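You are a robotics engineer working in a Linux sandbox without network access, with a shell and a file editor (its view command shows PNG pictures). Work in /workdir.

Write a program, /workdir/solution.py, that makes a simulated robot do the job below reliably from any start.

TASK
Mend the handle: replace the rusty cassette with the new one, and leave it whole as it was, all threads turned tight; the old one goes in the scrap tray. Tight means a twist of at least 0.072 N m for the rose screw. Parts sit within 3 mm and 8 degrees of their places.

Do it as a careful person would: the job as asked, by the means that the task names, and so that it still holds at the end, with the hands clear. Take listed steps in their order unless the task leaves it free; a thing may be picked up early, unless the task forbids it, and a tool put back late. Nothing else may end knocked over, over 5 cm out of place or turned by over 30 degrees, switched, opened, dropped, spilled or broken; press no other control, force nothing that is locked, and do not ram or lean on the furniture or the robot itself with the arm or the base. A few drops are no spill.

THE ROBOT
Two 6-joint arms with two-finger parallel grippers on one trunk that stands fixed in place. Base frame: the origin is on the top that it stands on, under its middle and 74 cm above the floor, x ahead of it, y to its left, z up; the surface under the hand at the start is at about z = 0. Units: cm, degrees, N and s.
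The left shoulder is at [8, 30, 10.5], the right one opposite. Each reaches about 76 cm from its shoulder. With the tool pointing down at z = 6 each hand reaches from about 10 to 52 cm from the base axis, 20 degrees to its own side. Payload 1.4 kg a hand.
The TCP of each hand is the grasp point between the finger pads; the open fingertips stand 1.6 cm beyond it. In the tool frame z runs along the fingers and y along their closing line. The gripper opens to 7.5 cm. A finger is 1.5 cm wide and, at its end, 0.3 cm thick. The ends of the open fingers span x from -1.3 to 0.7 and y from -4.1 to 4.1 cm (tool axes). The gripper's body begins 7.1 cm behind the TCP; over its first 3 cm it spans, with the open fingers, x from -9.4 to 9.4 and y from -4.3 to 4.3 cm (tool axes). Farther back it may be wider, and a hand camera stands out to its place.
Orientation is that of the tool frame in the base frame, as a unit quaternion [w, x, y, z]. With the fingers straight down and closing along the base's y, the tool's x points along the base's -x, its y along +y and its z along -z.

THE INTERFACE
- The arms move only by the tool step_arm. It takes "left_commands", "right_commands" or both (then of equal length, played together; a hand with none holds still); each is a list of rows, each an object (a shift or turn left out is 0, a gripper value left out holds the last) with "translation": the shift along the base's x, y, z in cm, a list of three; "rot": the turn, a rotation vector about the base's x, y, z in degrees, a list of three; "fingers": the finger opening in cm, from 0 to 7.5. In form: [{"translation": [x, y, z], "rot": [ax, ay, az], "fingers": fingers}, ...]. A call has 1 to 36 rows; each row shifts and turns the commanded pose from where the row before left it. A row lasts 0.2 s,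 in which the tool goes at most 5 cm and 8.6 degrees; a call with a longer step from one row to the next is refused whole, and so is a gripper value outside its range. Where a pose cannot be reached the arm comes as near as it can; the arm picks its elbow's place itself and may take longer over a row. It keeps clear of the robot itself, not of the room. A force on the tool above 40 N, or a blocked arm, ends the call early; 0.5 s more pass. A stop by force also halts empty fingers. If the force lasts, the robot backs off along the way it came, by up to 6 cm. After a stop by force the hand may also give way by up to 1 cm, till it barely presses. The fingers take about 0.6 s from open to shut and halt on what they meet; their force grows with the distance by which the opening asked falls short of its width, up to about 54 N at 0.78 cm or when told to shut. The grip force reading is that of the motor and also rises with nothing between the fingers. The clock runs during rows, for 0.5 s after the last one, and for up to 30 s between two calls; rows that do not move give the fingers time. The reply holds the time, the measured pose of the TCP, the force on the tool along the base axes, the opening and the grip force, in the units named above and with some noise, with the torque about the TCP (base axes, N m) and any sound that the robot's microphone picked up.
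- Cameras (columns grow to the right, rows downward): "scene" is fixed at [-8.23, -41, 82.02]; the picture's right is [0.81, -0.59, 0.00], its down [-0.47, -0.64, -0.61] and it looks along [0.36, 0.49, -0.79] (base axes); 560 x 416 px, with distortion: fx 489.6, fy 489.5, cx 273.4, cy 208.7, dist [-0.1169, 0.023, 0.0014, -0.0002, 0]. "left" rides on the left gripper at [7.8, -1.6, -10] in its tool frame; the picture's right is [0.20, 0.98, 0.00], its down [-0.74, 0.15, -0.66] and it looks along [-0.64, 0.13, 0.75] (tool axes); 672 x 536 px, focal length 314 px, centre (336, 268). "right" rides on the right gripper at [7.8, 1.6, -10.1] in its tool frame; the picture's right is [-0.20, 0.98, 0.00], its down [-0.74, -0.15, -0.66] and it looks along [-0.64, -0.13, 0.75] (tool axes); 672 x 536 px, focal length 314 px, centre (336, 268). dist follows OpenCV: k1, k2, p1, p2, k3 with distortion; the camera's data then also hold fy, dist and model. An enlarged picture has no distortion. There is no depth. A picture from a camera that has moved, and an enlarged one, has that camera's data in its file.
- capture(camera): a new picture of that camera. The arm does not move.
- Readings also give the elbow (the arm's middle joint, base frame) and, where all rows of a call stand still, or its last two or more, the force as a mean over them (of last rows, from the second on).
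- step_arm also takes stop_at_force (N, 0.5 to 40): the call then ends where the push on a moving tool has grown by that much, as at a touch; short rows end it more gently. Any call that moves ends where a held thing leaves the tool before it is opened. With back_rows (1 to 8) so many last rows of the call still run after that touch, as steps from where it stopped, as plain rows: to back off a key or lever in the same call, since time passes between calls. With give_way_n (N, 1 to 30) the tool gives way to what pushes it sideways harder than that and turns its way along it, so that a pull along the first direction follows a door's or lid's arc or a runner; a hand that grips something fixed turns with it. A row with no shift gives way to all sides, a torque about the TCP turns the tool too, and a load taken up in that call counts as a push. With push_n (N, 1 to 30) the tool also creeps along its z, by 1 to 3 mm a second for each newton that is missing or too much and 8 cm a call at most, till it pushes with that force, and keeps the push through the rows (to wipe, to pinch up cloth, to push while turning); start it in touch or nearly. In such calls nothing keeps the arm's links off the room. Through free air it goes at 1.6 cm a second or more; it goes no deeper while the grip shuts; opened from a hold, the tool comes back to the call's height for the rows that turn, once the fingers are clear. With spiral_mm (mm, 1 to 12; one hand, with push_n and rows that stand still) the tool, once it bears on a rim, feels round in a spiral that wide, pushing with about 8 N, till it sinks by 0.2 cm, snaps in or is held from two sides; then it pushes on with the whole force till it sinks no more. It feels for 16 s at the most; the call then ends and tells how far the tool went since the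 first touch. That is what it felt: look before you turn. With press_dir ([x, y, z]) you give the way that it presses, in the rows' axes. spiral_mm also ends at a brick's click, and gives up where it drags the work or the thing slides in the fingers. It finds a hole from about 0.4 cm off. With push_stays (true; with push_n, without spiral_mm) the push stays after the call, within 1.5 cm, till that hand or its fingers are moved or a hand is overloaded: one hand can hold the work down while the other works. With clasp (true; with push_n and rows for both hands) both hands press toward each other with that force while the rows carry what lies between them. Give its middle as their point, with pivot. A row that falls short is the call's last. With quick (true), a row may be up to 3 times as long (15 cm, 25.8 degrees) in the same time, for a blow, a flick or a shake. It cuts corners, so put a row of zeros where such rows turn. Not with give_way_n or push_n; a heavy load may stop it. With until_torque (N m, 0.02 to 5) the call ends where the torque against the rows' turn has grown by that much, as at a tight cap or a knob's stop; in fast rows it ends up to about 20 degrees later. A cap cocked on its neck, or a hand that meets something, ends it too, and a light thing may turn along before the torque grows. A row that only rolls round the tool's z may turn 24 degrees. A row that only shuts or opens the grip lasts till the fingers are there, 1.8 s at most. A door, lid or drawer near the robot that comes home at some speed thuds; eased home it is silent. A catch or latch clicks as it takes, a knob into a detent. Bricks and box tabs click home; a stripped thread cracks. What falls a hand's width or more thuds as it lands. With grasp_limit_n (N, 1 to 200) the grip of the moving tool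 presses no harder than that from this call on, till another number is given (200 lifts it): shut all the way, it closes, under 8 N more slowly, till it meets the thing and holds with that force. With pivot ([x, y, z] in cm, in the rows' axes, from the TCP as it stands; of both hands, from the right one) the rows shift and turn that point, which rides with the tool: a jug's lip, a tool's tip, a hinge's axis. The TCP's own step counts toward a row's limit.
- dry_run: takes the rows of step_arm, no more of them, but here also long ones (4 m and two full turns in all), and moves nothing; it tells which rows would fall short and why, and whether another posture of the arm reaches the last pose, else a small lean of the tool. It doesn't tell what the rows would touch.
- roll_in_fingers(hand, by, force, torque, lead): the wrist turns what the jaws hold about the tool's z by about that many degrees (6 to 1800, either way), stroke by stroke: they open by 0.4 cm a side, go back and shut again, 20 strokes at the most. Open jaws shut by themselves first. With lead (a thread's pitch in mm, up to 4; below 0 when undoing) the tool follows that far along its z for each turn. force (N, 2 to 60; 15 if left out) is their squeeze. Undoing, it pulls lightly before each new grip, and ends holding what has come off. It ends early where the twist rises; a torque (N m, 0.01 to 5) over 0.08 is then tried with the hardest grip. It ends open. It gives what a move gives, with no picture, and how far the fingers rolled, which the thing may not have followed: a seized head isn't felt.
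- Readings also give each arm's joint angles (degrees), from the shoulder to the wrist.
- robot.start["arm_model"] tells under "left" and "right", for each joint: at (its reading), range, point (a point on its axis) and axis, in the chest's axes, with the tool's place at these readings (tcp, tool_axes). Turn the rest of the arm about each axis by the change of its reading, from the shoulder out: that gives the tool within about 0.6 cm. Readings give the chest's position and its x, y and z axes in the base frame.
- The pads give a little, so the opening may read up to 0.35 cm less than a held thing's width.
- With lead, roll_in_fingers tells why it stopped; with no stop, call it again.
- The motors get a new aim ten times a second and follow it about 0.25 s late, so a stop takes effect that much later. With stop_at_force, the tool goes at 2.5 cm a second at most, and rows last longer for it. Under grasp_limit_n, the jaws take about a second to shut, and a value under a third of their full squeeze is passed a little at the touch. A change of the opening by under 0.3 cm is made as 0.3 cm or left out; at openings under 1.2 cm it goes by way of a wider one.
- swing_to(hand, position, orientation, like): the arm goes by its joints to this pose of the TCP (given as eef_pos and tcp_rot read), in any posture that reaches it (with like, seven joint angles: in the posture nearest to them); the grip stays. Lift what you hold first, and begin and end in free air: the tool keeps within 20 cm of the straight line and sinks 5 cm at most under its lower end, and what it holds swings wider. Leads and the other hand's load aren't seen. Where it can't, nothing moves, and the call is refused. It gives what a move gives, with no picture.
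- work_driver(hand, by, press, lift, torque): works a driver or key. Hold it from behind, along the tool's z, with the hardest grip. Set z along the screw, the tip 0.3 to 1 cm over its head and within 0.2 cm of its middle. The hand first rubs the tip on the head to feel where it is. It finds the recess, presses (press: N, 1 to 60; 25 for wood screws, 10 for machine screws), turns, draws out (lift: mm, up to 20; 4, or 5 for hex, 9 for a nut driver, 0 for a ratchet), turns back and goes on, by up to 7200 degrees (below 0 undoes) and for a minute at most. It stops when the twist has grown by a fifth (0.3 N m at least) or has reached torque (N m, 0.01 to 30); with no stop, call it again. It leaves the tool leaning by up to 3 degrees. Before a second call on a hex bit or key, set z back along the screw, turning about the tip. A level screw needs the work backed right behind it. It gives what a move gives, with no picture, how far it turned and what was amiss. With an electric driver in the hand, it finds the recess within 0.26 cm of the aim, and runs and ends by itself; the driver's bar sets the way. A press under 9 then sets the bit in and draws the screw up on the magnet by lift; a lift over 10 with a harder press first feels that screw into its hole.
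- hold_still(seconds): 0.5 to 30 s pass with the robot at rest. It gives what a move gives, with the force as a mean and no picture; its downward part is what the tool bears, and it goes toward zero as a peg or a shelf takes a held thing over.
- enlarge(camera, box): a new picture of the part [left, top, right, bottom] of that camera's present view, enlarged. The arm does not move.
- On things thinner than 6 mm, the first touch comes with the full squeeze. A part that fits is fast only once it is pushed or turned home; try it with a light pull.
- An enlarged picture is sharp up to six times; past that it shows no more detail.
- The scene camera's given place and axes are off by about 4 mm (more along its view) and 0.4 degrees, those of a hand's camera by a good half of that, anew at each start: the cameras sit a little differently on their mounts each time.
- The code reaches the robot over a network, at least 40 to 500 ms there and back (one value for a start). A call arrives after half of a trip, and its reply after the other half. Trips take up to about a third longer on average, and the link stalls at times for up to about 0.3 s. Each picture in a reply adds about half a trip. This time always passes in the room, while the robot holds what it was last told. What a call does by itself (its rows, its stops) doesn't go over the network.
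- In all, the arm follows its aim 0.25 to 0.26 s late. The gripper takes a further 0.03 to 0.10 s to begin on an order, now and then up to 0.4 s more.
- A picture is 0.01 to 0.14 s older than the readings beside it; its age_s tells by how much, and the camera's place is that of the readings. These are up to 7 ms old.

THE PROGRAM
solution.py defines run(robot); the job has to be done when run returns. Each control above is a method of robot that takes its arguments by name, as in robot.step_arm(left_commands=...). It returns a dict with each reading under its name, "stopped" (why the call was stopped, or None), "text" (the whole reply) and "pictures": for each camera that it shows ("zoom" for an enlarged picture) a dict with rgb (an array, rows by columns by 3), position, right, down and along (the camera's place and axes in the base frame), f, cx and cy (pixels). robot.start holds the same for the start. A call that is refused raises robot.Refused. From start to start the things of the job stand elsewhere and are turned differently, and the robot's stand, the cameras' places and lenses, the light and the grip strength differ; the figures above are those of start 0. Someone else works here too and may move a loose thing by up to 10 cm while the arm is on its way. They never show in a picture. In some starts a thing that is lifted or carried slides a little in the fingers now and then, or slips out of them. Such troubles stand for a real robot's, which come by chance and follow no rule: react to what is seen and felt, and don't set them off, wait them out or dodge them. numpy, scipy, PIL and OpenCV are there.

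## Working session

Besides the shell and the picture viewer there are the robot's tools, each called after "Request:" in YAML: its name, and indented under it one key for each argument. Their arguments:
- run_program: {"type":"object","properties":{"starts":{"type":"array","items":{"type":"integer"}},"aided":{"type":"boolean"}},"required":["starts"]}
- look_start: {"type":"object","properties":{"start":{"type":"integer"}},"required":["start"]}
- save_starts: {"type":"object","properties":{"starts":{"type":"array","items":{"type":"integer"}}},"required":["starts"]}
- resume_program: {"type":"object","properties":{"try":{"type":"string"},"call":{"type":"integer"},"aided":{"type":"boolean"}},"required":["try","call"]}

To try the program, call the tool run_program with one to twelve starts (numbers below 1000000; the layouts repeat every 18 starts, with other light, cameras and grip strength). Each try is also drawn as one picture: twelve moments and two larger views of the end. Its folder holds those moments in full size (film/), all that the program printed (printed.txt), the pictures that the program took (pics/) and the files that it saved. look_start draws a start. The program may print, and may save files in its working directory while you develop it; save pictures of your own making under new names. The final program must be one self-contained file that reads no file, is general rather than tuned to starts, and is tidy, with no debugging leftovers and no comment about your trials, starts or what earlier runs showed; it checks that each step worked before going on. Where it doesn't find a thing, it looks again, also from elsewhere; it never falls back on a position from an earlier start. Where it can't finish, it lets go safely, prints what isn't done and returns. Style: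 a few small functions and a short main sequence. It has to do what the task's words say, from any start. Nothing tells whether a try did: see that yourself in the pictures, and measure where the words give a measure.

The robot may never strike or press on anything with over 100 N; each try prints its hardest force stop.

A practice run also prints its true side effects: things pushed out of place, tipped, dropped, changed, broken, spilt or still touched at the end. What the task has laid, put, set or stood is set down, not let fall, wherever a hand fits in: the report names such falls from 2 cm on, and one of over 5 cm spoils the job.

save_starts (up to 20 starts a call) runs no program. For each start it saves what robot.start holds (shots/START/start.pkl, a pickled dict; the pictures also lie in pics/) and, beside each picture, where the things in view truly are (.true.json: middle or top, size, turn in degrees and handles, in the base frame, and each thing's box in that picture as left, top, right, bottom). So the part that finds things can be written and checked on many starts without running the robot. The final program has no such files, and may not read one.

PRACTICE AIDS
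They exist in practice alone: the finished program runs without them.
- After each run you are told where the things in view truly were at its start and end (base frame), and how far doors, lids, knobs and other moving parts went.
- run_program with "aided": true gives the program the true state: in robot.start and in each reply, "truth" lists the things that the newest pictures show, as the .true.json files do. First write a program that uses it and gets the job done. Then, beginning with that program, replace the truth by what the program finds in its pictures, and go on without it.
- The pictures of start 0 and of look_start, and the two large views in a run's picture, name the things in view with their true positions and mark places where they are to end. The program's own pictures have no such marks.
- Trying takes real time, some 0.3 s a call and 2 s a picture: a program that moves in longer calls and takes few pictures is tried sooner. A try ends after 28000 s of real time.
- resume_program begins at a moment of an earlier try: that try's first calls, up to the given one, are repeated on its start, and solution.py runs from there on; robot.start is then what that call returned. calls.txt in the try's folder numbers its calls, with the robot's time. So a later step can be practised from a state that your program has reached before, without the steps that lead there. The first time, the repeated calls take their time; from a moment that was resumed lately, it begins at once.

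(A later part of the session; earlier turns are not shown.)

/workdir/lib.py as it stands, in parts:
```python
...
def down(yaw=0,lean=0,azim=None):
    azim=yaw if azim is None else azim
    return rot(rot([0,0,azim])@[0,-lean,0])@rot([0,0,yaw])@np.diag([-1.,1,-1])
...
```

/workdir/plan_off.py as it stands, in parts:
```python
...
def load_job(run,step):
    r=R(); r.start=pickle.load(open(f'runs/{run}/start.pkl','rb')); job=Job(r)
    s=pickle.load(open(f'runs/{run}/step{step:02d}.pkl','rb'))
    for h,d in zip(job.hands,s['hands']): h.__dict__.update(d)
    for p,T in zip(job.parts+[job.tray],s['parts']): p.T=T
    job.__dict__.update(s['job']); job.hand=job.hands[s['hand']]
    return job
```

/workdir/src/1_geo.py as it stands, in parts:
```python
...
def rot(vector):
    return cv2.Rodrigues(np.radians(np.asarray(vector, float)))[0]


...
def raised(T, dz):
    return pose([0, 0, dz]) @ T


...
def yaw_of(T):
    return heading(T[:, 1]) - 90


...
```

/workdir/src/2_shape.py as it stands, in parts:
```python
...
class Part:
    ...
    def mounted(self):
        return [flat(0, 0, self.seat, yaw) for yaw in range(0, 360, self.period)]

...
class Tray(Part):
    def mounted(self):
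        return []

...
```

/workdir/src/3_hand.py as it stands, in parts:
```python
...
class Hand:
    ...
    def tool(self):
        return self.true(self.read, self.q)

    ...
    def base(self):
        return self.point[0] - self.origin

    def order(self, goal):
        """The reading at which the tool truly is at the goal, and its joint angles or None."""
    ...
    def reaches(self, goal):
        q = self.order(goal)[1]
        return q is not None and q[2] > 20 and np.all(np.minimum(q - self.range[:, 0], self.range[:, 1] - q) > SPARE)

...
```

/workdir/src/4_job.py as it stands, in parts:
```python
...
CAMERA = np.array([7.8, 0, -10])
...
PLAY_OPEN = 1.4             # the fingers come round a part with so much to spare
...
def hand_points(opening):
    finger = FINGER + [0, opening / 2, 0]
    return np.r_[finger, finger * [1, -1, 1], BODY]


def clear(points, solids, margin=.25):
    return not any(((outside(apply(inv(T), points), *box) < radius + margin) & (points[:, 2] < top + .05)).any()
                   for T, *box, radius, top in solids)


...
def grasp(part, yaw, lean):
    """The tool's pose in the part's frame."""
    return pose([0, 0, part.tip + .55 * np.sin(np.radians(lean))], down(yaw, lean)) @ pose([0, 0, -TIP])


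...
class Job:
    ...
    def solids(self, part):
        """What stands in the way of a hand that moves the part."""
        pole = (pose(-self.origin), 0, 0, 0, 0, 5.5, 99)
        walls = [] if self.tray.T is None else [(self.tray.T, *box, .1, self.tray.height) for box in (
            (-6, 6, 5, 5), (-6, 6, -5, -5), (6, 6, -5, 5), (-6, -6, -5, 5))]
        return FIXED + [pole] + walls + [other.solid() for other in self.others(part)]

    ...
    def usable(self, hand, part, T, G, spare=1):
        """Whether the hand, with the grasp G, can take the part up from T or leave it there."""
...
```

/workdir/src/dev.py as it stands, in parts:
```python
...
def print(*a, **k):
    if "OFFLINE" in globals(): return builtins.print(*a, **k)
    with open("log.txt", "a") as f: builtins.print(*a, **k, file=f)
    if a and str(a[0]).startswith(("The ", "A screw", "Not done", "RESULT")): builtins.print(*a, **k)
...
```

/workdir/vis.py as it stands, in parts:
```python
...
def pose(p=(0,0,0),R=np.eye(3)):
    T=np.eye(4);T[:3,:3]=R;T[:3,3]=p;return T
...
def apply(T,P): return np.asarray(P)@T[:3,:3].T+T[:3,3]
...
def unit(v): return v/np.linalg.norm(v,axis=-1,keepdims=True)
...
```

```bash
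cd /workdir && cat src/2_see.py src/2_shape.py
```

```text
# ---------------------------------------------------------------- pictures

class View:
    """A picture with its camera's pose T; log holds the colours' logarithms."""

    def __init__(self, picture):
        u, _, vt = np.linalg.svd(np.transpose([picture["right"], picture["down"], picture["along"]]))
        self.T = pose(picture["position"], u @ vt)
        self.f, self.centre = picture["f"], np.array([picture["cx"], picture["cy"]]) - .5
        rgb = np.ascontiguousarray(picture["rgb"])
        if picture.get("dist") is not None:
            K = np.array([[self.f, 0, self.centre[0]], [0, picture["fy"], self.centre[1]], [0, 0, 1]])
            rgb = cv2.undistort(rgb, K, np.array(picture["dist"], float))
        self.size = np.array(rgb.shape[1::-1])
        self.log = np.log(rgb.astype(np.float32) + 8)

    def project(self, points, camera=None):
        c = apply(inv(self.T if camera is None else camera), points)
        return self.centre + self.f * c[..., :2] / np.maximum(c[..., 2:], .5)

    def rays(self, pixels):
        xy = (np.asarray(pixels, float) - self.centre) / self.f
        return np.concatenate([xy, np.ones_like(xy[..., :1])], -1)

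    def hit(self, pixels, z, camera=None):
        """Where the pixels' rays meet the plane at height z."""
        T = self.T if camera is None else camera
        rays = self.rays(pixels) @ T[:3, :3].T
        return T[:3, 3] + rays * (z - T[2, 3]) / rays[..., 2:]

    def shows(self, pixels, margin=3):
        return np.all((pixels > margin) & (pixels < self.size - 1 - margin), axis=-1)

    def scale(self, point):
        """Pixels a cm at the point."""
        return self.f / max(apply(inv(self.T), point)[2], 1)

    def blurred(self, sigma):
        return cv2.GaussianBlur(self.log, (0, 0), sigma)


def sample(image, pixels):
    return np.concatenate([cv2.remap(image, rows, None, cv2.INTER_LINEAR, borderMode=cv2.BORDER_REPLICATE)
                           for rows in np.array_split(pixels.astype(np.float32), len(pixels) // 30000 + 1)])


def placed(points, places):
    """The points at each of the places (x, y, z, yaw)."""
    turned = (points[:, 0] + 1j * points[:, 1]) * np.exp(1j * np.radians(places[:, 3:]))
    return np.stack([turned.real, turned.imag, 0 * turned.real + points[:, 2]], -1) + places[:, None, :3]


def mean_at(view, image, points, places, unseen):
    """For each place, the image's mean over the points."""
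    pixels = view.project(placed(points, places))
    return np.where(view.shows(pixels), sample(image, pixels), unseen).mean(1)


def match_door(view, places):
    """The place that best shows a white slab with a dark brown handle on it and none round it."""
    image = view.blurred(1)
    pale, light = image[..., 2] - image[..., 0], image[..., 1]
    bright = light > np.percentile(light, 60) - .7
    wood, white = np.percentile(pale[bright], [20, 97])
    slab = np.clip((pale - wood) / (white - wood) * 3 - 1, 0, 1).astype(np.float32) * bright
    brown = (~bright & (pale < (wood + white) / 2)).astype(np.float32)
    table = (1 - slab) * np.where(bright, 1, .5).astype(np.float32)
    points = grid(np.arange(-8, 8.1, 2), np.linspace(-7, 16, 12), [DOOR_TOP])
    within = outside(points, -7, 7, -6, 15) == 0
    handle = np.r_[grid([-1.5, 0, 1.5], [-1.5, 0, 1.5], [6.1]), grid([0], np.arange(11), [9.8])]
    score = (mean_at(view, slab, points[within], places, .4) + mean_at(view, table, points[~within], places, .5)
             + .7 * mean_at(view, brown, handle, places, .2))
    return flat(*places[score.argmax()])


def door_edges(view, reach):
    """The edges of the door's top, each as (number, two rays through it, its doubt in pixels)."""
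    image = view.blurred(.8)
    pixels = view.project(grid(np.linspace(-5, 5, 15), np.linspace(-4, 13, 21), [DOOR_TOP]))
    pixels = pixels[view.shows(pixels)]
    if len(pixels) < 10:
        return []
    colours = sample(image, pixels[None])[0]
    white = np.median(colours[colours[:, 2] >= np.percentile(colours[:, 2], 90) - .2], axis=0)
    edges = []
    for k in range(4):
        a, b = DOOR[k], DOOR[(k + 1) % 4]
        points = np.linspace(a, b, 100)[2:-2]
        points = points[view.shows(view.project(points), -reach / 2)]
        pixels = view.project(points)
        if len(points) < 12 or norm(pixels[-1] - pixels[0]) < 30:
            continue
        normal = unit(pixels[-1] - pixels[0])[::-1] * [1, -1]
        normal *= np.sign(normal @ (view.project(points[0] + np.cross(b - a, [0, 0, .01])) - pixels[0]))
        face = np.mean((view.project(points - [0, 0, DOOR_TOP]) - pixels) @ normal)
        found = white_edge(view, image, white, pixels[0], pixels[-1], normal, reach, face > 4)
        if found is not None:
            edges.append((k, unit(view.rays(found)), .3 if face < 0 else 3 if face < 5 else .6))
    return edges


def white_edge(view, image, white, start, end, normal, reach, innermost):
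    """Two pixels on the straight line near start-end at which the white ends, or None."""
    count = int(norm(end - start) / 3)
    base, offsets, each = np.linspace(start, end, count), np.arange(-reach - 6, reach + 7), np.arange(count)
    pixels = base[:, None] + offsets[:, None] * normal
    profile = sample(image, pixels)
    drop = -np.gradient(profile[..., 1:].mean(-1), axis=1)
    inner, outer = np.roll(profile, 3, 1), np.roll(profile, -4, 1)
    votes = (np.clip(drop / .03, 0, 1) * view.shows(pixels) * (outer[..., 0] > inner[..., 0] - .8)
             * (abs(inner[..., 2] - inner[..., 0] - white[2] + white[0]) < .13) * (inner[..., 2] > white[2] - .6))
    ends = grid(*[np.arange(2 * reach + 1) + 6] * 2)
    lines = np.rint(np.linspace(ends[:, 0], ends[:, 1], count).T).astype(int)
    score = (votes * (1 + drop))[each, lines].sum(1)
    best, rivals = score.argmax(), score * np.all(ends < ends[score.argmax()] - 3, axis=1)
    if innermost and rivals.max() > score[best] / 2:
        best = rivals.argmax()
    near = lines[best][:, None] + np.arange(-2, 3)
    peak = near[each, drop[each[:, None], near].argmax(1)]
    before, at, after = (drop[each, peak + i] for i in (-1, 0, 1))
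    offset = offsets[peak] + (before - after) / 2 / np.minimum(before - 2 * at + after, -1e-6)
    good = (votes[each, peak] > .4) & (at >= before) & (at >= after)
    for tolerance in (1.5, 1, .7, .7):
        if good.sum() < max(10, count / 6):
            return None
        line = np.polyfit(each[good], offset[good], 1)
        good &= abs(np.polyval(line, each) - offset) < tolerance
    along = each[good].mean() + each[good].std() * np.array([-1, 1])
    return start + np.outer(along / (count - 1), end - start) + np.outer(np.polyval(line, along), normal)


def edge_misfit(camera, edges):
    return np.concatenate([rays @ camera[:3, :3].T @ unit(np.cross(DOOR[k] - camera[:3, 3], DOOR[(k + 1) % 4] - DOOR[k]))
                           * 314 / doubt for k, rays, doubt in edges])


def fingertip(view):
    """The pixel of the near corner of the dark finger in an enlarged picture, or None."""
    red = view.blurred(1.5)[..., 0]
    finger, ground = np.percentile(red, [8, 60])
    labels, _ = ndimage.label(red < .35 * finger + .65 * ground)
    if not labels[-1].any():
        return None
    rows, columns = np.nonzero(labels == np.bincount(labels[-1][labels[-1] > 0]).argmax())
    points = view.hit(np.c_[columns, rows], TIP, view.mount)
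    front = points[:, 0].max()
    if not .3 < np.ptp(points[points[:, 0] > front - .4, 1]) < .85:
        return None
    return view.project([front, points[points[:, 0] > front - .06, 1].mean(), TIP], view.mount)


# ---------------------------------------------------------------- shapes

def ring(radius, z, y=0, count=48):
    a = np.arange(count) * 2 * np.pi / count
    return np.c_[radius * np.cos(a), y + radius * np.sin(a), z + 0 * a]


def drum(*profile):
    return np.concatenate([ring(radius, z) for radius, z in profile])


def square(side, z):
    return apply(flat(0, 0, z, 45), ring(side / 2 ** .5, 0, count=4))


def bar(half, bottom, top, length, bevel):
    return np.r_[grid([-half, half], [0, length - bevel], [bottom + bevel, top - bevel]),
                 grid([bevel - half, half - bevel], [0, length - bevel], [bottom, top]),
                 grid([bevel - half, half - bevel], [length], [bottom + bevel, top - bevel])]


def along(loops, step=.1):
    """Points at even steps along closed lines, and the line's direction at each."""
    points, directions = [], []
    for loop in loops:
        sides = np.roll(loop, -1, 0) - loop
        ends = np.cumsum(norm(sides, axis=1))
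        at = np.arange(step / 2, ends[-1], step)
        side = np.searchsorted(ends, at)
        directions.append(unit(sides[side]))
        points.append(loop[side] + sides[side] - (ends[side] - at)[:, None] * directions[-1])
    return np.concatenate(points), np.concatenate(directions)


def outline(view, T, bodies):
    """The outline of convex bodies at T as the view shows it, in their own frame."""
    pixels = [view.project(apply(T, body)).astype(np.float32) for body in bodies]
    hulls = [cv2.convexHull(each, returnPoints=False).ravel() for each in pixels]
    parts = []
    for body, hull in zip(bodies, hulls):
        points, directions = along([body[hull]])
        free = [all(cv2.pointPolygonTest(each[other], tuple(pixel), True) < 1 for each, other in zip(pixels, hulls))
                for pixel in view.project(apply(T, points))]
        parts.append((points[free], directions[free]))
    return tuple(map(np.concatenate, zip(*parts)))


def slopes(view, sigma):
    """The colours' gradients as complex numbers, in units of the picture's grain."""
    down_, right = np.gradient(view.blurred(sigma), axis=(0, 1))
    slope = right + 1j * down_
    return slope / (3 * np.median(norm(slope[::4, ::4], axis=-1)) + .003)


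def sample_complex(image, pixels):
    return sample(image.real, pixels) + 1j * sample(image.imag, pixels)


def normals(view, points, directions):
    return unit(view.project(points + .01 * directions) - view.project(points)) @ [1j, -1]


def on_edges(view, T, lines, places, blur):
    """For each of the places in the frame T, how well the lines run along edges there, up to 1."""
    slope = slopes(view, 1.5)
    field = ndimage.gaussian_filter((slope ** 2).sum(-1) / (norm(slope, axis=-1) ** 2 + 1), blur)
    points, ahead = (apply(T, placed(each, places)) for each in (lines[0], lines[0] + lines[1]))
    pixels = view.project(points)
    score = (sample_complex(field, pixels) / normals(view, points, ahead - points) ** 2).real
    return (score * view.shows(pixels)).mean(1)


def peaks(places, score, apart, least):
    """Up to three of the places that score best and lie apart, as poses."""
    for _ in range(3):
        if score.max() > least:
            best = places[score.argmax()]
            peaks.score = score.max()  #DEV
            yield flat(*best)
            score = np.where(norm(places[:, :2] - best[:2], axis=1) < apart, -1, score)


def matches(view, T, lines, places, blur, least=-1):
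    """The poses near T at which the lines run best along edges."""
    score = on_edges(view, T, lines, places, blur * view.scale(T[:3, 3]))
    return (T @ place for place in peaks(places, score, .25, least))


def nearest_edges(view, slope, points, directions, reach):
    """For each point of a line: whether an edge runs near it, its pixel, and the way to its brighter side."""
    normal, offsets = normals(view, points, directions), np.arange(-reach - 1, reach + 2)
    across = np.c_[normal.real, normal.imag]
    pixels = view.project(points)[:, None] + offsets[:, None] * across[:, None]
    turned = sample_complex(slope, pixels) / normal[:, None, None]
    strength, sideways = norm(turned.real, axis=-1), norm(turned.imag, axis=-1)
    crests = ((strength >= np.roll(strength, 1, 1)) & (strength >= np.roll(strength, -1, 1)) & (strength > .7)
              & (sideways < .5 * strength) & (abs(offsets) <= reach) & view.shows(pixels))
    each, peak = np.arange(len(points)), np.argmax(crests * np.log1p(strength) / (1 + (offsets / reach) ** 2), 1)
    before, at, after = (strength[each, peak + i] for i in (-1, 0, 1))
    shift = np.clip((before - after) / 2 / np.minimum(before - 2 * at + after, -1e-6), -1, 1)
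    brighter = np.sign(turned.real[each, peak].sum(-1))
    return crests[each, peak], pixels[each, peak] + shift[:, None] * across, brighter[:, None] * across


def fit_edges(view, T, lines_at, doubt, blur):
    """Fits a pose near T, and how far light bleeds over edges. Gives it and the share of the lines seen."""
    slope, x, doubt = slopes(view, 1.2), np.zeros(7), np.r_[doubt, 1]
    for reach in (8, 5, 3, 2):
        now = T @ nudge(x)
        points, directions = lines_at(now)
        seen, edge, across = nearest_edges(view, slope, apply(now, points), directions @ now[:3, :3].T, reach)

        def misfit(x):
            return ((view.project(apply(T @ nudge(x), points)) - edge) * across).sum(1)[seen] - x[6]

        for _ in range(2):
            weight = 1 / (1 + (3 * misfit(x) / reach) ** 2)
            x = least_squares(lambda x: np.r_[weight * misfit(x) / blur, x / doubt], x, method="lm", ftol=1e-3).x
    fit_edges.x = x  #DEV
    return T @ nudge(x), np.sum(abs(misfit(x)) < 1.5) / len(points)


@dataclass(eq=False)
class Part:
    """A thing whose frame T lies at the middle of its underside, and has no yaw when it is mounted."""
    name: str
    colours: tuple          # the least and most logarithms of red and blue over green, and of green over the picture's
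    radius: float
    height: float
    seat: float = 0         # the height of its underside when mounted
    tip: float = 0          # the fingertips' height over its underside when it is held
    box: tuple = (0, 0, 0, 0)   # seen from above, it reaches its radius beyond this rectangle
    bodies: tuple = ()      # convex clouds of points
    marks: tuple = ()       # closed lines on its top
    period: int = 180       # it is the same after this turn
    turns: tuple = (0,)     # the yaws at which it is sought
    yaws: tuple = tuple(range(-180, 180, 15))   # from where it can be gripped
    snaps: bool = False     # it is a push fit
    blur: float = 2.5       # the doubt of its edges in pixels
    T: np.ndarray = None

    def mounted(self):
        return [flat(0, 0, self.seat, yaw) for yaw in range(0, 360, self.period)]

    def solid(self):
        return (self.T, *self.box, self.radius, self.T[2, 3] + max(self.height, 1.7))

    def band(self, low, high, step):
        """Points at its top's height that lie between low and high beyond its outline."""
        x0, x1, y0, y1 = np.add(self.box, np.array([-1, 1, -1, 1]) * (self.radius + high))
        points = grid(*(np.linspace(a, b, int((b - a) / step) + 2) for a, b in ((x0, x1), (y0, y1))), [self.height])
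        beyond = outside(points, *self.box) - self.radius
        return points[(beyond >= low) & (beyond <= high + .01)]

    def lines(self, view, T, marks=None):
        lines = [outline(view, T, self.bodies)] + [along([mark]) for mark in self.marks[:marks]]
        return tuple(map(np.concatenate, zip(*lines)))

    def fits(self, view, T, reach, turn, count):
        """So many poses, at most reach and turn from T, that fit its edges, each with the share that it explains."""
        if self.marks and on_spindle(T) and T[2, 3] < SPINDLE_TOP - .8:
            turn = 0    # the spindle holds its yaw, and hides the hole that tells it
        shifts = np.linspace(-reach, reach, 2 * int(reach / .12) + 1)
        doubt = np.array([reach / 2, reach / 2, .2, 3, 3, 6 if turn else .01])
        lines = [each[::3] for each in self.lines(view, T, marks=1 if turn > 15 else None)]
        places = grid(shifts, shifts, [0], range(-12, 13, 2) if any(self.box) else [0])
        for T in islice(matches(view, T, lines, places, .08), count):
            if self.marks:  # the first is round, and the others tell its yaw
                T, share = fit_edges(view, T, lambda T: self.lines(view, T, marks=1), doubt * [1, 1, 1, 1, 1, .01], self.blur)
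            if self.marks[1:]:
                T = next(matches(view, T, along(self.marks[1:]), grid([0], [0], [0], range(-turn, turn + 1, 2)), .03))
            if len(self.marks) != 1:
                T, share = fit_edges(view, T, lambda T: self.lines(view, T), doubt, self.blur)
            yield T, share

    def measure(self, view, guesses, reach, turn):
        """Its pose by its edges, near one of the guesses, or None."""
        best, most = None, 0
        for i, guess in enumerate(guesses):
            for T, share in self.fits(view, guess, reach, turn, 1 if i else 3):
                score = share - .12 * min(norm((T - guess)[:3, 3]) / reach, 1.5)
                if share > .47 and score > most + self.blur / 50:
                    best, most = T, score
                    self.share = share  #DEV
                    if share > .85:
                        return best
        return best

    def alike(self, view):
        """How like the part's colour each pixel is, up to 1."""
        image = view.blurred(.8)
        colours = np.dstack([image[..., [0, 2]] - image[..., 1:2], image[..., 1] - np.percentile(image[..., 1], 60)])
        return np.exp(-norm((colours - np.clip(colours, *self.colours)) / [.1, .1, .2], axis=-1) ** 2).astype(np.float32)

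    def likely(self, view, places):
        """The places at which the picture looks like the part, the best first."""
        alike, step = self.alike(view), 1.6 if self.box[0] else .8
        places = places[view.shows(view.project(places[:, :3])) & (unit(view.T[:3, 3] - places[:, :3])[:, 2] > .55)]
        within = mean_at(view, alike, self.band(-9, -.3, step), places, .3) if len(places) else np.zeros(0)
        places, within = places[within > .4], within[within > .4]
        if not len(places):
            return []
        score = within - mean_at(view, alike, self.band(.8, 1.9, step), places, .1)
        if not any(self.box):
            score += on_edges(view, np.eye(4), along([ring(self.radius, self.height)], .4), places, 2)
        return list(peaks(places, score, 2, .35))


class Tray(Part):
    def mounted(self):
        return []

    def measure(self, view, guesses, reach, turn):
        """Its pose by the ground over which its colour is seen both at the floor and at the rim, or None."""
        ground = grid(*[np.arange(-10, 10, .2)] * 2, [0], [0]) + [*guesses[0][:2, 3], 0, 0]
        covered = mean_at(view, self.alike(view), grid([0], [0], [0, self.height]), ground, 0) > .75
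        covered = ndimage.binary_opening(covered.reshape(100, 100), iterations=2).ravel()
        if covered.sum() < 1200:
            return None
        centre, sides, yaw = cv2.minAreaRect(ground[covered, :2].astype(np.float32))
        self.share = sides  #DEV
        if abs(np.sort(sides) - [10, 12]).max() < 2.5:
            return flat(*centre, 0, yaw + 90 * (sides[1] > sides[0]))


def screw_head(view, T):
    """Where in the frame T the top of a screw's head is; not a number if none is seen near its origin."""
    found = T
    for reach, step in ((.45, .025), (.04, .008)):
        places = grid(*[np.arange(-reach, reach, step)] * 2, [0], [0])
        found = next(matches(view, found, along([ring(.29, 0), ring(.36, 0)], .06), places, .015, .4), None)
        if found is None:
            return np.full(3, np.nan)
    return (inv(T) @ found)[:3, 3]


def screw_heads(view, T, top):
    """How far each screw's head seems to be from its place in the frame T, with its top at that height."""
    return [screw_head(view, T @ pose([0, y, top])) for y in SCREWS]


def handle_parts():
    brown = (.25, -1.5, -3), (.65, -.5, -1.05)
    cassette = dict(radius=2.44, height=1, seat=3.5, tip=.15, bodies=(drum((2.44, 0), (2.44, 1)),),
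                    marks=(ring(2.44, 1), square(.86, 1), *(ring(.3, 1, y) for y in SCREWS)))
    corners = grid([-5.3, 5.3], [-4.3, 4.3], [0])
    return [
        Part("lever", brown, 1, 4, 6.1, 2, (0, 0, 0, 10), period=360, turns=range(0, 360, 10), yaws=(-90, 90), snaps=True, blur=14,
             bodies=(drum((1.2, 0), (1.2, .3)), drum((1, 0), (1, 3.88), (.85, 4.03)), bar(.85, 2.85, 3.82, 11, .2))),
        Part("cover", brown, 2.84, 2.6, 3.5, .9, period=360, snaps=True,
             bodies=(drum((2.83, 0), (2.85, 2.25), (2.7, 2.6)),), marks=(ring(.68, 2.6),)),
        Part("plate", ((-.1, -.2, -.8), (.15, .1, -.15)), 2.5, .8, 4.5, .3,
             yaws=(*range(-45, 46, 15), *range(135, 226, 15)),
             bodies=(drum((2.5, 0), (2.5, .8)),), marks=(ring(2.5, .8), square(.86, .8))),
        Part("rusty cassette", ((.5, -1.2, -1.5), (1, -.5, -.2)), **cassette),
        Part("new cassette", ((-2, .15, -1.5), (-.25, 1, .5)), **cassette),
        Tray("tray", ((.9, -1.3, -3), (2.5, .3, 1)), .7, 2.2, box=(-5.3, 5.3, -4.3, 4.3), turns=range(0, 180, 10),
             bodies=(np.concatenate([corner + drum((.7, 0), (.7, 2.2)) for corner in corners]),))]


def on_spindle(T):
    return norm(T[:2, 3]) < .6


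def resting(part, origin, yaw=0):
    """The places (x, y, z, yaw) on the table and the door at which a part may lie."""
    step = .8 if any(part.box) else .35
    places = grid(np.arange(4, 58, step), np.arange(-54, 46, step), [0], np.add(part.turns, yaw)) - np.r_[origin, 0]
    places[outside(places, -7, 7, -6, 15) == 0, 2] = DOOR_TOP
    return places
```

```bash
cd /workdir && cat src/dev.py src/dev_end.py; cat ins4.py; cat off.py
```

```text
import pickle, copy, time
np.set_printoptions(precision=2, suppress=True, linewidth=200)
import builtins
def print(*a, **k):
    if "OFFLINE" in globals(): return builtins.print(*a, **k)
    with open("log.txt", "a") as f: builtins.print(*a, **k, file=f)
    if a and str(a[0]).startswith(("The ", "A screw", "Not done", "RESULT")): builtins.print(*a, **k)
DUMPS = [0]
TRUTH = {}
def dump(name, hand, view, **more):
    DUMPS[0] += 1
    v = dict(view.__dict__); v["log"] = cv2.imencode(".png", np.rint(np.exp(view.log) - 8).clip(0, 255).astype(np.uint8))[1]
    v = {k: x for k, x in v.items() if k in ("T", "f", "centre", "size", "log", "mount")}
    pickle.dump(dict(view=v, tool=hand.tool, side=hand.side, width=hand.width, origin=hand.origin, error=hand.error, truth=TRUTH.get("now"), **more), open(f"d{DUMPS[0]:03d}_{name}.pkl", "wb"))
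class Spy:
    def __init__(s, robot): s.r = robot; s.start = pickle.load(open(f'/workdir/runs/{RESUME[0]}/start.pkl', 'rb')) if RESUME else robot.start; pickle.dump(dict(s.start), open('start.pkl', 'wb')); s.Refused = robot.Refused; s.n = 0; TRUTH["start"] = robot.start.get("truth")
    def __getattr__(s, name):
        def call(**k):
            r = getattr(s.r, name)(**k); s.n += 1
            if "truth" in r and r.get("pictures"): TRUTH["now"] = r["truth"]; TRUTH.setdefault("last", {t["name"]: t for t in TRUTH["start"] or []}).update({t["name"]: t for t in r["truth"]})
            if r.get("heard"): print("   HEARD", r["heard"], "at", r.get("time_s"))
            if "time_s" in r: TRUTH["t"] = r["time_s"]
            TRUTH["n"] = s.n
            return r
        return call
def true_things(word):
    return [(t["centre"], t["yaw"], t.get("tilt")) for t in TRUTH.get("now") or [] if word in t["name"] and "centre" in t]
STATE = {}
NAMES = {"lever": "door lever", "cover": "rose cover", "plate": "rose plate", "tray": "scrap tray"}
def spindle():
    c = [t for t in TRUTH["start"] if t["name"] == "rose cover"][0]["centre"]
    return np.array([c[0], c[1], 0])
def true_pose(name, truth=None):
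    for t in truth or TRUTH.get("now") or []:
        if t["name"] == NAMES.get(name, name) and "centre" in t:
            T = flat(*(np.r_[t["centre"][:2], t["foot_top_z"][0]] - spindle()), t["yaw"] + (0 if name == "tray" else 90))
            return T @ pose([0, -4.93, 0]) if name == "lever" else T
RESUME = None   # (run folder, step)
def _checkpoints():
    depth, count = [0], [0]
    def wrap_(f):
        def g(job, *a, **k):
            if depth[0]: return f(job, *a, **k)
            count[0] += 1
            if RESUME and count[0] == 1:
                wides = {h.side: h.wide for h in job.hands}
                s = pickle.load(open(f"/workdir/runs/{RESUME[0]}/step{RESUME[1]:02d}.pkl", "rb"))
                for h, d in zip(job.hands, s["hands"]): h.__dict__.update(d)
                for p, T in zip(job.parts + [job.tray], s["parts"]): p.T = T
                job.__dict__.update(s["job"]); job.hand = None if s["hand"] is None else job.hands[s["hand"]]
                TRUTH.update(s["truth"]); job.robot.n = TRUTH["n"]
                for h in job.hands: h.wide = wides[h.side]
            if RESUME and count[0] < RESUME[1]: return
            pickle.dump(dict(hands=[{k: v for k, v in h.__dict__.items() if k not in ("robot", "reply")} | {"wide": None} for h in job.hands], parts=[p.T for p in job.parts + [job.tray]], truth=TRUTH,
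                job={k: v for k, v in job.__dict__.items() if k in ("origin", "held")}, hand=None if job.hand is None else job.hands.index(job.hand)), open(f"step{count[0]:02d}.pkl", "wb"))
            print(f"=== STEP {count[0]} {getattr(f, 'n', f.__name__)} after call {TRUTH.get('n')} t {TRUTH.get('t')}")
            depth[0] += 1
            try: return f(job, *a, **k)
            finally: depth[0] -= 1
        return g
    for n in ("survey", "find", "bring", "undo", "tighten"): setattr(Job, n, wrap_(getattr(Job, n)))
def report(job, part, view, T, found):
    true = true_pose(part.name) if TRUTH.get("start") else None
    dump("wide" if T is None else "held" if job.held is not None and part is not job.tray else "locate", job.hand, view, part=part.name, T=T, found=found, true=true)
    if T is None: return
    show = lambda A: None if A is None else f"{A[:3, 3]} {yaw_of(A):.0f}"
    print("   see", part.name, show(T), "->", None if found is None else f"{(found - T)[:3, 3]} {rotvec(found[:3, :3] @ T[:3, :3].T).round(1)}", np.round(getattr(part, "share", 0), 2),
          "| err", None if found is None or true is None else f"{(found - true)[:3, 3].round(1)} {wrap(yaw_of(found) - yaw_of(true), part.period):.0f}", true_things(NAMES.get(part.name, part.name)) if found is None else "")
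def screws(hand, note, pic=False):
    if not TRUTH.get("start"): return
    hand.zoom([0, 0, 5.5], 3.5)
    S = spindle()
    print(f"{note:14s}", [((np.array(t["centre"]) - S).round(2).tolist(), t["tilt"], t["foot_top_z"][0]) + ((t["yaw"],) if "screw" not in t["name"] or pic else ()) for t in TRUTH["now"] if t["name"] in ("rose screw", "rose plate", "new cassette")], hand.force)
_checkpoints()
_run = run
def run(robot):
    try: _run(robot); print("RESULT ended", TRUTH["t"])
    except Failed as e: print("RESULT failed", e, TRUTH["t"])
    except Exception as e:
        import traceback
        print(traceback.format_exc()); print("RESULT CRASH", repr(e)[:100], TRUTH.get("t"))
import sys,glob,re
for d in sorted(glob.glob(f'runs/{sys.argv[1]}_*')):
    print(d[5:]); own=turn=drop='';n=0
    for l in open(d+'/log.txt'):
        if l.startswith('   own'): own=re.sub(r'\s+',' ',l[7:-1])
        if l.startswith('   turn'): turn=re.sub(r'\s+',' ',re.search(r'turn (\[.*?\])',l)[1])
        if l.startswith('truly') and own:
            t=eval(l[15:l.rindex(')]')+2]); s=t[2:]
            r='ok' if len(s)==2 and all(x[1]==0 and x[2]==3.3 for x in s) else ' '.join(f'{x[1]}/{x[2]}@{x[0][0]},{x[0][1]}' for x in s if x[1] or x[2]!=3.3)+(' LOST' if len(s)<2 else '')
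            print('  ',own,turn,'->',r); own=''
            if len(s)<2 or max(x[1] for x in s)>60: break
"""offline helpers: from off import *"""
import glob,os,sys,json
OFFLINE=1
exec(''.join(open(f).read() for f in sorted(glob.glob('/workdir/src/[1-4]_*.py')))+open('/workdir/src/dev.py').read())
from PIL import Image
def dump(*a,**k): pass
def ld(f):
    d=pickle.load(open(f,'rb')); v=View.__new__(View); v.__dict__.update(d['view']); v.rgb=cv2.imdecode(v.log,1); v.log=np.log(v.rgb.astype(np.float32)+8); d['view']=v; return d
def sheet(ims,cols,out='/workdir/tmp/a.png',sc=1):
    ims=[cv2.resize(np.ascontiguousarray(i),None,fx=sc,fy=sc,interpolation=cv2.INTER_AREA) for i in ims]
    h=max(i.shape[0] for i in ims);w=max(i.shape[1] for i in ims);M=np.zeros((h*((len(ims)+cols-1)//cols),w*cols,3),np.uint8)
    for k,i in enumerate(ims): M[h*(k//cols):h*(k//cols)+i.shape[0],w*(k%cols):w*(k%cols)+i.shape[1]]=i
    Image.fromarray(M).save(out)
def rgb(v,gamma=1): return (255*((np.exp(v.log)-8).clip(0,255)/255)**gamma).astype(np.uint8)
def dots(im,uv,c=(255,0,255),r=1):
    for q in np.reshape(uv,(-1,2)): cv2.circle(im,tuple(int(x) for x in np.rint(q)),r,c,-1)
    return im
def label(im,t): cv2.putText(im,str(t),(5,28),0,.9,(0,255,0),2); return im
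```

```bash
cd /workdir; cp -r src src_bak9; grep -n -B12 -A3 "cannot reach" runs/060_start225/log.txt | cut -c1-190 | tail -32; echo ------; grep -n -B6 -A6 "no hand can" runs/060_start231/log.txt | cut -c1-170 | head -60
```

```text
250-   own [ 0.2  -0.26] [ 0.12 -0.02] yaw 1.3 push [-1.  1.] tilt [2.89 3.  ]
251-   lowered [ 0.7 -0.7  0. ] [ 0.24 -0.19  0.18] [0.32 0.08 0.46]
252-   turn 4 1.5 read [ 0.24 -0.19  1.78] bend [ 0.08 -0.11  0.03 -0.07 -0.18 -0.21] turn [-0.24  0.1  -0.25] [ 0.7 -0.7  0. ]
253-   see plate [-0.11  0.16  6.23] 2 -> [ 0.05 -0.03  0.01] [-0.1  0.2  0. ] 0.74 | err [-0.1  0.1  0.2] -0 
254-   own [ 0.21 -0.27] [ 0.12 -0.01] yaw 1.5 push [-1.  1.] tilt [2.93 3.  ]
255-   lowered [ 0.7 -2.  -0.8] [ 0.28 -0.24  0.15] [0.02 0.33 0.35]
256-   turn 4 1.9 read [ 0.28 -0.24  1.25] bend [ 0.1  -0.14  0.02 -0.07 -0.2  -0.22] turn [ 0.05 -0.12 -0.13] [ 0.7 -2.  -0.8]
257-   see plate [-0.12  0.16  5.65] 2 -> [0.01 0.   0.02] [ 0.  -0.1 -0. ] 0.75 | err [-0.1  0.2  0.3] -0 
258-drop           [([0.0, 0.0, 4.0], 0, 3.5, -87.0), ([0.0, 0.0, 6.0], 4, 5.4, -88.0), ([-4.2, 0.4, 3.8], 84, 3.1, -133.0), ([0.1, -1.8, 5.3], 4, 3.8, -68.0)] [ 1.1 -0.9 -0.6]
259-   stop: stopped in row 2 (right hand): the force on the tool changed by as much as was a [0.03 0.01 6.42]
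260-   lowered [ 0.4 -0.2 -1. ] [ 0.3  -0.28  0.1 ] [-0.04 -0.    0.34]
261-   see plate [0.  0.  4.5] 0 -> [-0.05  0.05  0.04] [0.1 0.  0. ] 0.82 | err [-0.   0.1  0. ] -2 
262:The plate: the right hand cannot reach [-0.3  0.3 13.6].
263:Not done, as the right hand cannot reach [-0.3  0.3 11. ]: fit the plate, tighten the first screw, tighten the second screw, press on the cover, press on the lever.
264-RESULT ended 847.8
------
115-   door NOT SEEN left 0
116-   see tray [12.38 32.34  0.  ] -243 -> [ 0.24 -0.56  0.  ] [ 0.   0.  -0.6] [ 9.28 11.55] | err [-0.4 -0.2  0. ] -1 
117-   see rusty cassette [11.22 32.41  3.93] 60 -> [-0.01 -0.05  0.03] [ 0.   0.1 -0.6] 0.85 | err [-0.2 -0.3 -0.1] -1 
118-   lowered [-0.2 -0.4  2.5] [-0.09 -0.05 -0.18] [-0.16 -0.07  0.2 ]
119-   see rusty cassette [11.08 32.33  0.4 ] 60 -> [-0.    0.03 -0.18] [1.1 0.7 0.2] 0.98 | err [-0.2 -0.1 -0.2] 0 
120-=== STEP 10 bring after call 238 t 534.6
121:The new cassette: no hand can take it where it has to go.
122-   door right 2 of 2 1.4 [-0.02  0.13  0.02] [0.18 0.03 0.05]
123-   see new cassette [  6.07 -21.88  -0.16] 18 -> [-0.08 -0.09  0.05] [ 0.2 -0.2 -0.1] 0.99 | err [ 0.1  0.2 -0.1] -0 
124:The new cassette: no hand can take it where it has to go.
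125-   door right 2 of 2 0.0 [0. 0. 0.] [ 0.   -0.01  0.01]
126-   see new cassette [  5.99 -21.97  -0.11] 18 -> [-0.    0.02 -0.01] [ 0.  0. -0.] 0.99 | err [ 0.1  0.3 -0.1] -0 
127:The new cassette: no hand can take it where it has to go.
128-   door right 2 of 2 0.2 [ 0.   -0.01 -0.  ] [-0.01 -0.03  0.01]
129-   see new cassette [  5.99 -21.95  -0.12] 18 -> [0.   0.02 0.  ] [ 0. -0.  0.] 0.99 | err [ 0.1  0.3 -0.1] -0 
130:The new cassette: no hand can take it where it has to go.
131-   door right 2 of 2 0.2 [-0.01 -0.   -0.  ] [-0.   -0.    0.01]
132-   see new cassette [  5.99 -21.93  -0.12] 18 -> [ 0.02 -0.02 -0.  ] [ 0. -0.  0.] 0.98 | err [ 0.1  0.2 -0.1] -0 
133:The new cassette: no hand can take it where it has to go.
134-   door right 2 of 2 0.3 [ 0. -0.  0.] [ 0.01 -0.01 -0.02]
135-   see new cassette [  6.   -21.95  -0.12] 18 -> [ 0.01  0.03 -0.02] [-0.  -0.1  0. ] 0.99 | err [ 0.1  0.3 -0.1] -0 
136:The new cassette: no hand can take it where it has to go.
137-   door right 2 of 2 0.5 [ 0.   -0.01 -0.  ] [-0.01 -0.01 -0.01]
138-   see new cassette [  6.01 -21.92  -0.14] 18 -> [-0.03 -0.01  0.05] [-0.  0.  0.] 0.98 | err [ 0.1  0.3 -0.1] -0 
139-PLAN new cassette right yaw 3 lean 7 594.2 call 287
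140-   door NOT SEEN right 0
141-   see new cassette [  5.99 -21.93  -0.09] 18 -> [ 0.2   0.03 -0.12] [-0.2 -0.1 -0.2] 0.99 | err [ 0.3  0.3 -0.2] -0 
142-   lowered [-0.6 -0.4 -0.7] [ 0.04 -0.02  0.07] [-0.12  0.03  0.06]
```

```bash
cd /workdir && cat plan_off.py; grep -n "PLAN plate\|^   to \|^door" runs/060_start225/log.txt | tail -8 | cut -c1-150; grep -n "^door" runs/060_start231/log.txt; cat > t33.py <<'E'
from plan_off import *
job=load_job('060_start231',10)
p=job.new
print(p.T[:3,3], job.origin, [h.base for h in job.hands])
for lean in (0,7,14,21,28):
  s=''
  for yaw in p.yaws:
    G=grasp(p,yaw,lean); h=job.hands[1]; tool=p.T@G
    farther = pose(np.r_[unit(tool[:2, 3] - h.base[:2]), 0]) @ tool
    a=clear(apply(tool, hand_points(2 * p.radius + PLAY_OPEN)), job.solids(p), .3)
    b=norm(apply(tool, CAMERA)[:2] - h.base[:2]) > 10
    c=h.reaches(tool); d=h.reaches(raised(farther,3))
    e=any(job.usable(h,p,pl,G) for pl in p.mounted())
    s+=('c' if not a else 'k' if not b else 'r' if not c else 'f' if not d else 'p' if not e else '#')
  print(lean,s)
print([round(yaw_of(p.T@grasp(p,y,0))) for y in p.yaws])
E
OMP_NUM_THREADS=1 python3 t33.py
```

```text
from off import *
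class R:
    class Refused(Exception): pass
def load_job(run,step):
    r=R(); r.start=pickle.load(open(f'runs/{run}/start.pkl','rb')); job=Job(r)
    s=pickle.load(open(f'runs/{run}/step{step:02d}.pkl','rb'))
    for h,d in zip(job.hands,s['hands']): h.__dict__.update(d)
    for p,T in zip(job.parts+[job.tray],s['parts']): p.T=T
    job.__dict__.update(s['job']); job.hand=job.hands[s['hand']]
    return job
157:   to [-6.44 14.44  3.5 ] -225 yaw -270 625.8 call 323
169:   to [ 7.43 27.61  0.4 ] 30 yaw -15 669.2 call 347
182:   to [0.  0.  3.5] -180 yaw 30 699.5 call 370
193:   to [0.  0.  3.5] -180 yaw 45 724.4 call 390
199:PLAN plate right yaw 90 lean 14 740.6 call 402
205:   to [0.  0.  4.5] 0 yaw -45 752.6 call 412
235:PLAN plate right yaw -210 lean 0 796.7 call 456
241:   to [0.  0.  4.5] 0 yaw -210 815.2 call 470
2:door [28.3 -2.1  0. ] []
[  6.07 -21.88  -0.16] [28.3 -2.1  0. ] [array([-22.32,  32.1 ,   6.39]), array([-22.32, -27.9 ,   6.39])]
0 cccccccccccccccccccccccc
7 cccccccccccccccccccccccc
14 cccccccccccccccccccccccc
21 cccccccccccccccccccccccc
28 cccccccccccccccccccccccc
[-162, -147, -132, -117, -102, -87, -72, -57, -42, -27, -12, 3, 18, 33, 48, 63, 78, -267, -252, -237, -222, -207, -192, -177]
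```

```bash
cd /workdir && cat > t34.py <<'E'
from plan_off import *
job=load_job('060_start225',11)
h=job.hands[1]; print(h.range.T, h.base, job.origin)
for yaw in (-215,-210,-205):
  for tx,ty in ((0,0),(2.9,3)):
    T=pose([-.3,.3,11], rot([tx,ty,0])@down(yaw)); print(yaw,tx,h.order(T)[1],h.reaches(T))
E
OMP_NUM_THREADS=1 python3 t34.py; sed -n 199,240p runs/060_start225/log.txt | cut -c1-170
```

```text
[[-148.  -88.    2.  -88.    2. -118.]
 [ 173.  118.  175.   88.  178.  118.]] [-25.81 -23.     6.41] [31.8 -7.   0. ]
-215 0 [  46.39   18.64   87.15   78.36   91.7  -100.95] True
-215 2.9 [  44.49   18.72   86.41   79.19   87.52 -102.86] True
-210 0 [  46.26   17.78   88.29   78.08   91.7  -106.07] True
-210 2.9 [  44.34   17.87   87.55   78.9    87.52 -108.01] True
-205 0 [  46.08   16.96   89.38   77.82   91.7  -111.26] True
-205 2.9 [  44.13   17.05   88.66   78.64   87.52 -113.21] False
PLAN plate right yaw 90 lean 14 740.6 call 402
   door right 3 of 3 3.8 [-0.17  0.02  0.06] [-0.   -0.03  0.05]
   see plate [-6.52 14.42  3.48] -225 -> [-0.1  -0.11  0.09] [-0.1 -0.2 -0.3] 0.93 | err [0.1 0.  0.1] -0 
   lowered [-0.3  0.6  0. ] [-0.14 -0.03 -0.07] [-0.35 -0.19 -0.04]
   gripped 4.85 [0.06 0.   0.32] [0.05 0.04 0.05]
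   lifted 4.85 [ 0.   0.3 -1.3] [0.09 0.04 0.04]
   to [0.  0.  4.5] 0 yaw -45 752.6 call 412
   door right 3 of 3 0.6 [-0.04  0.03 -0.04] [0.03 0.09 0.05]
   see plate [-0.2   0.08  9.43] 0 -> [ 0.09 -0.05  0.07] [ 0.  -0.   0.2] 0.81 | err [-0.  0.  0.] 1 
   lowered [ 0.   0.5 -0.7] [0.01 0.03 0.07] [ 0.04  0.03 -0.18]
   see plate [0.   0.03 7.57] -0 -> [-0.03 -0.03  0.  ] [-0.1 -0.   0. ] 0.85 | err [-0. -0. -0.] -0 
   own [-0.   -0.04] [-0.05 -0.08] yaw 0.8 push [1. 1.] tilt [0.76 0.26]
   lowered [-1.5 -1.  -1.2] [-0.29 -0.27  0.05] [-0.77  0.45 -0.03]
   turn 3 0.2 read [-0.29 -0.27  2.25] bend [-0.03 -0.01  0.04  0.05  0.05  0.04] turn [ 0.72 -0.5  -0.01] [-1.5 -1.  -1.2]
   see plate [0.05 0.06 6.67] 1 -> [0.04 0.02 0.02] [ 0.1 -0.1 -0. ] 0.77 | err [0.1 0.1 0.1] -0 
   own [ 0.01 -0.03] [-0.04 -0.08] yaw 0.8 push [1. 1.] tilt [0.65 0.48]
   lowered [0.4 0.8 0. ] [-0.26 -0.29  0.14] [ 0.08 -0.04  0.21]
   turn 3 0.1 read [-0.26 -0.29  1.74] bend [-0.01 -0.02  0.03 -0.    0.04  0.07] turn [-0.08 -0.01 -0.27] [0.4 0.8 0. ]
   see plate [0.09 0.08 6.19] 1 -> [-0.02  0.01 -0.05] [-0.   0.1  0. ] 0.76 | err [0.1 0.1 0. ] -0 
   own [ 0.01 -0.03] [-0.04 -0.08] yaw 0.8 push [1. 1.] tilt [0.64 0.48]
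   lowered [-1.4  0.5 -0.7] [-0.24 -0.31  0.21] [ 0.05  0.13 -0.17]
   turn 3 0.3 read [-0.24 -0.31  1.31] bend [-0.06 -0.    0.04  0.06  0.06  0.1 ] turn [-0.1  -0.19  0.07] [-1.4  0.5 -0.7]
   see plate [0.05 0.1  5.79] 1 -> [-0.01 -0.02  0.06] [-0.1 -0.   0. ] 0.7 | err [0.  0.1 0. ] -0 
drop           [([0.0, 0.0, 4.0], 0, 3.5, -90.0), ([0.0, 0.0, 6.2], 1, 5.8, -89.0), ([0.0, 1.8, 5.6], 1, 4.2, -129.0), ([0.0, -1.8, 5.6], 1, 4.1, -57.0)] [-1.4 -0.5  0.1]
   stop: stopped in row 2 (right hand): the force on the tool changed by as much as was a [-0.4   0.43  7.01]
   lowered [-0.5 -1.3  1.3] [-0.42 -0.21  0.56] [ 0.31 -0.08  0.12]
   stop: stopped in row 3 (right hand): the force on the tool changed by as much as was a [-0.35  0.38  6.99]
   lowered [1.2 0.9 2.6] [-0.37 -0.27  0.54] [0.23 0.07 0.21]
   lowered [-1.4 -1.3  1.6] [-0.38 -0.12 -0.18] [-0.51  0.64 -0.02]
   see plate [0.  0.  4.5] 0 -> [-0.06  0.08  0.02] [-0.1  0.  -0. ] 0.82 | err [-0.1  0.1  0. ] 4 
   door right 4 of 4 0.3 [0.01 0.01 0.01] [ 0.06 -0.07 -0.05]
HEADS 6.2 [array([-0.18,  0.07,  0.  ]), array([ 0.43, -0.24,  0.  ])]
truly          [([0.0, 0.0, 4.0], 0, 3.5, -89.0), ([0.0, 0.0, 4.9], 0, 4.5, -94.0), ([0.0, 1.9, 4.9], 11, 3.4, 115.0), ([0.1, -1.9, 4.9], 11, 3.4, -81.0)] [-1.1 -0.3 -0.3
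The plate: a screw has missed its thread.
   door right 3 of 3 1.3 [ 0.05 -0.02 -0.01] [-0.1  -0.11 -0.12]
   see plate [-0.06  0.08  4.52] 0 -> [ 0.07 -0.04 -0.02] [ 0.1 -0.1 -0. ] 0.74 | err [0. 0. 0.] 4 
PLAN plate right yaw -210 lean 0 796.7 call 456
   door right 3 of 3 0.4 [ 0.01 -0.04 -0.  ] [-0.05 -0.02  0.  ]
   see plate [0.01 0.04 4.5 ] -0 -> [ 0.02 -0.03  0.04] [-0.1  0.2 -0. ] 0.81 | err [0. 0. 0.] 4 
   lowered [-0.7  0.5 -0.2] [-0.06 -0.11  0.12] [-0.05  0.22 -0.06]
   gripped 4.85 [-0.53 -0.5  -0.19] [ 0.04 -0.03  0.01]
   lifted 4.85 [-0.4 -0.4 -1.7] [-0.02 -0.11  0.14]
```

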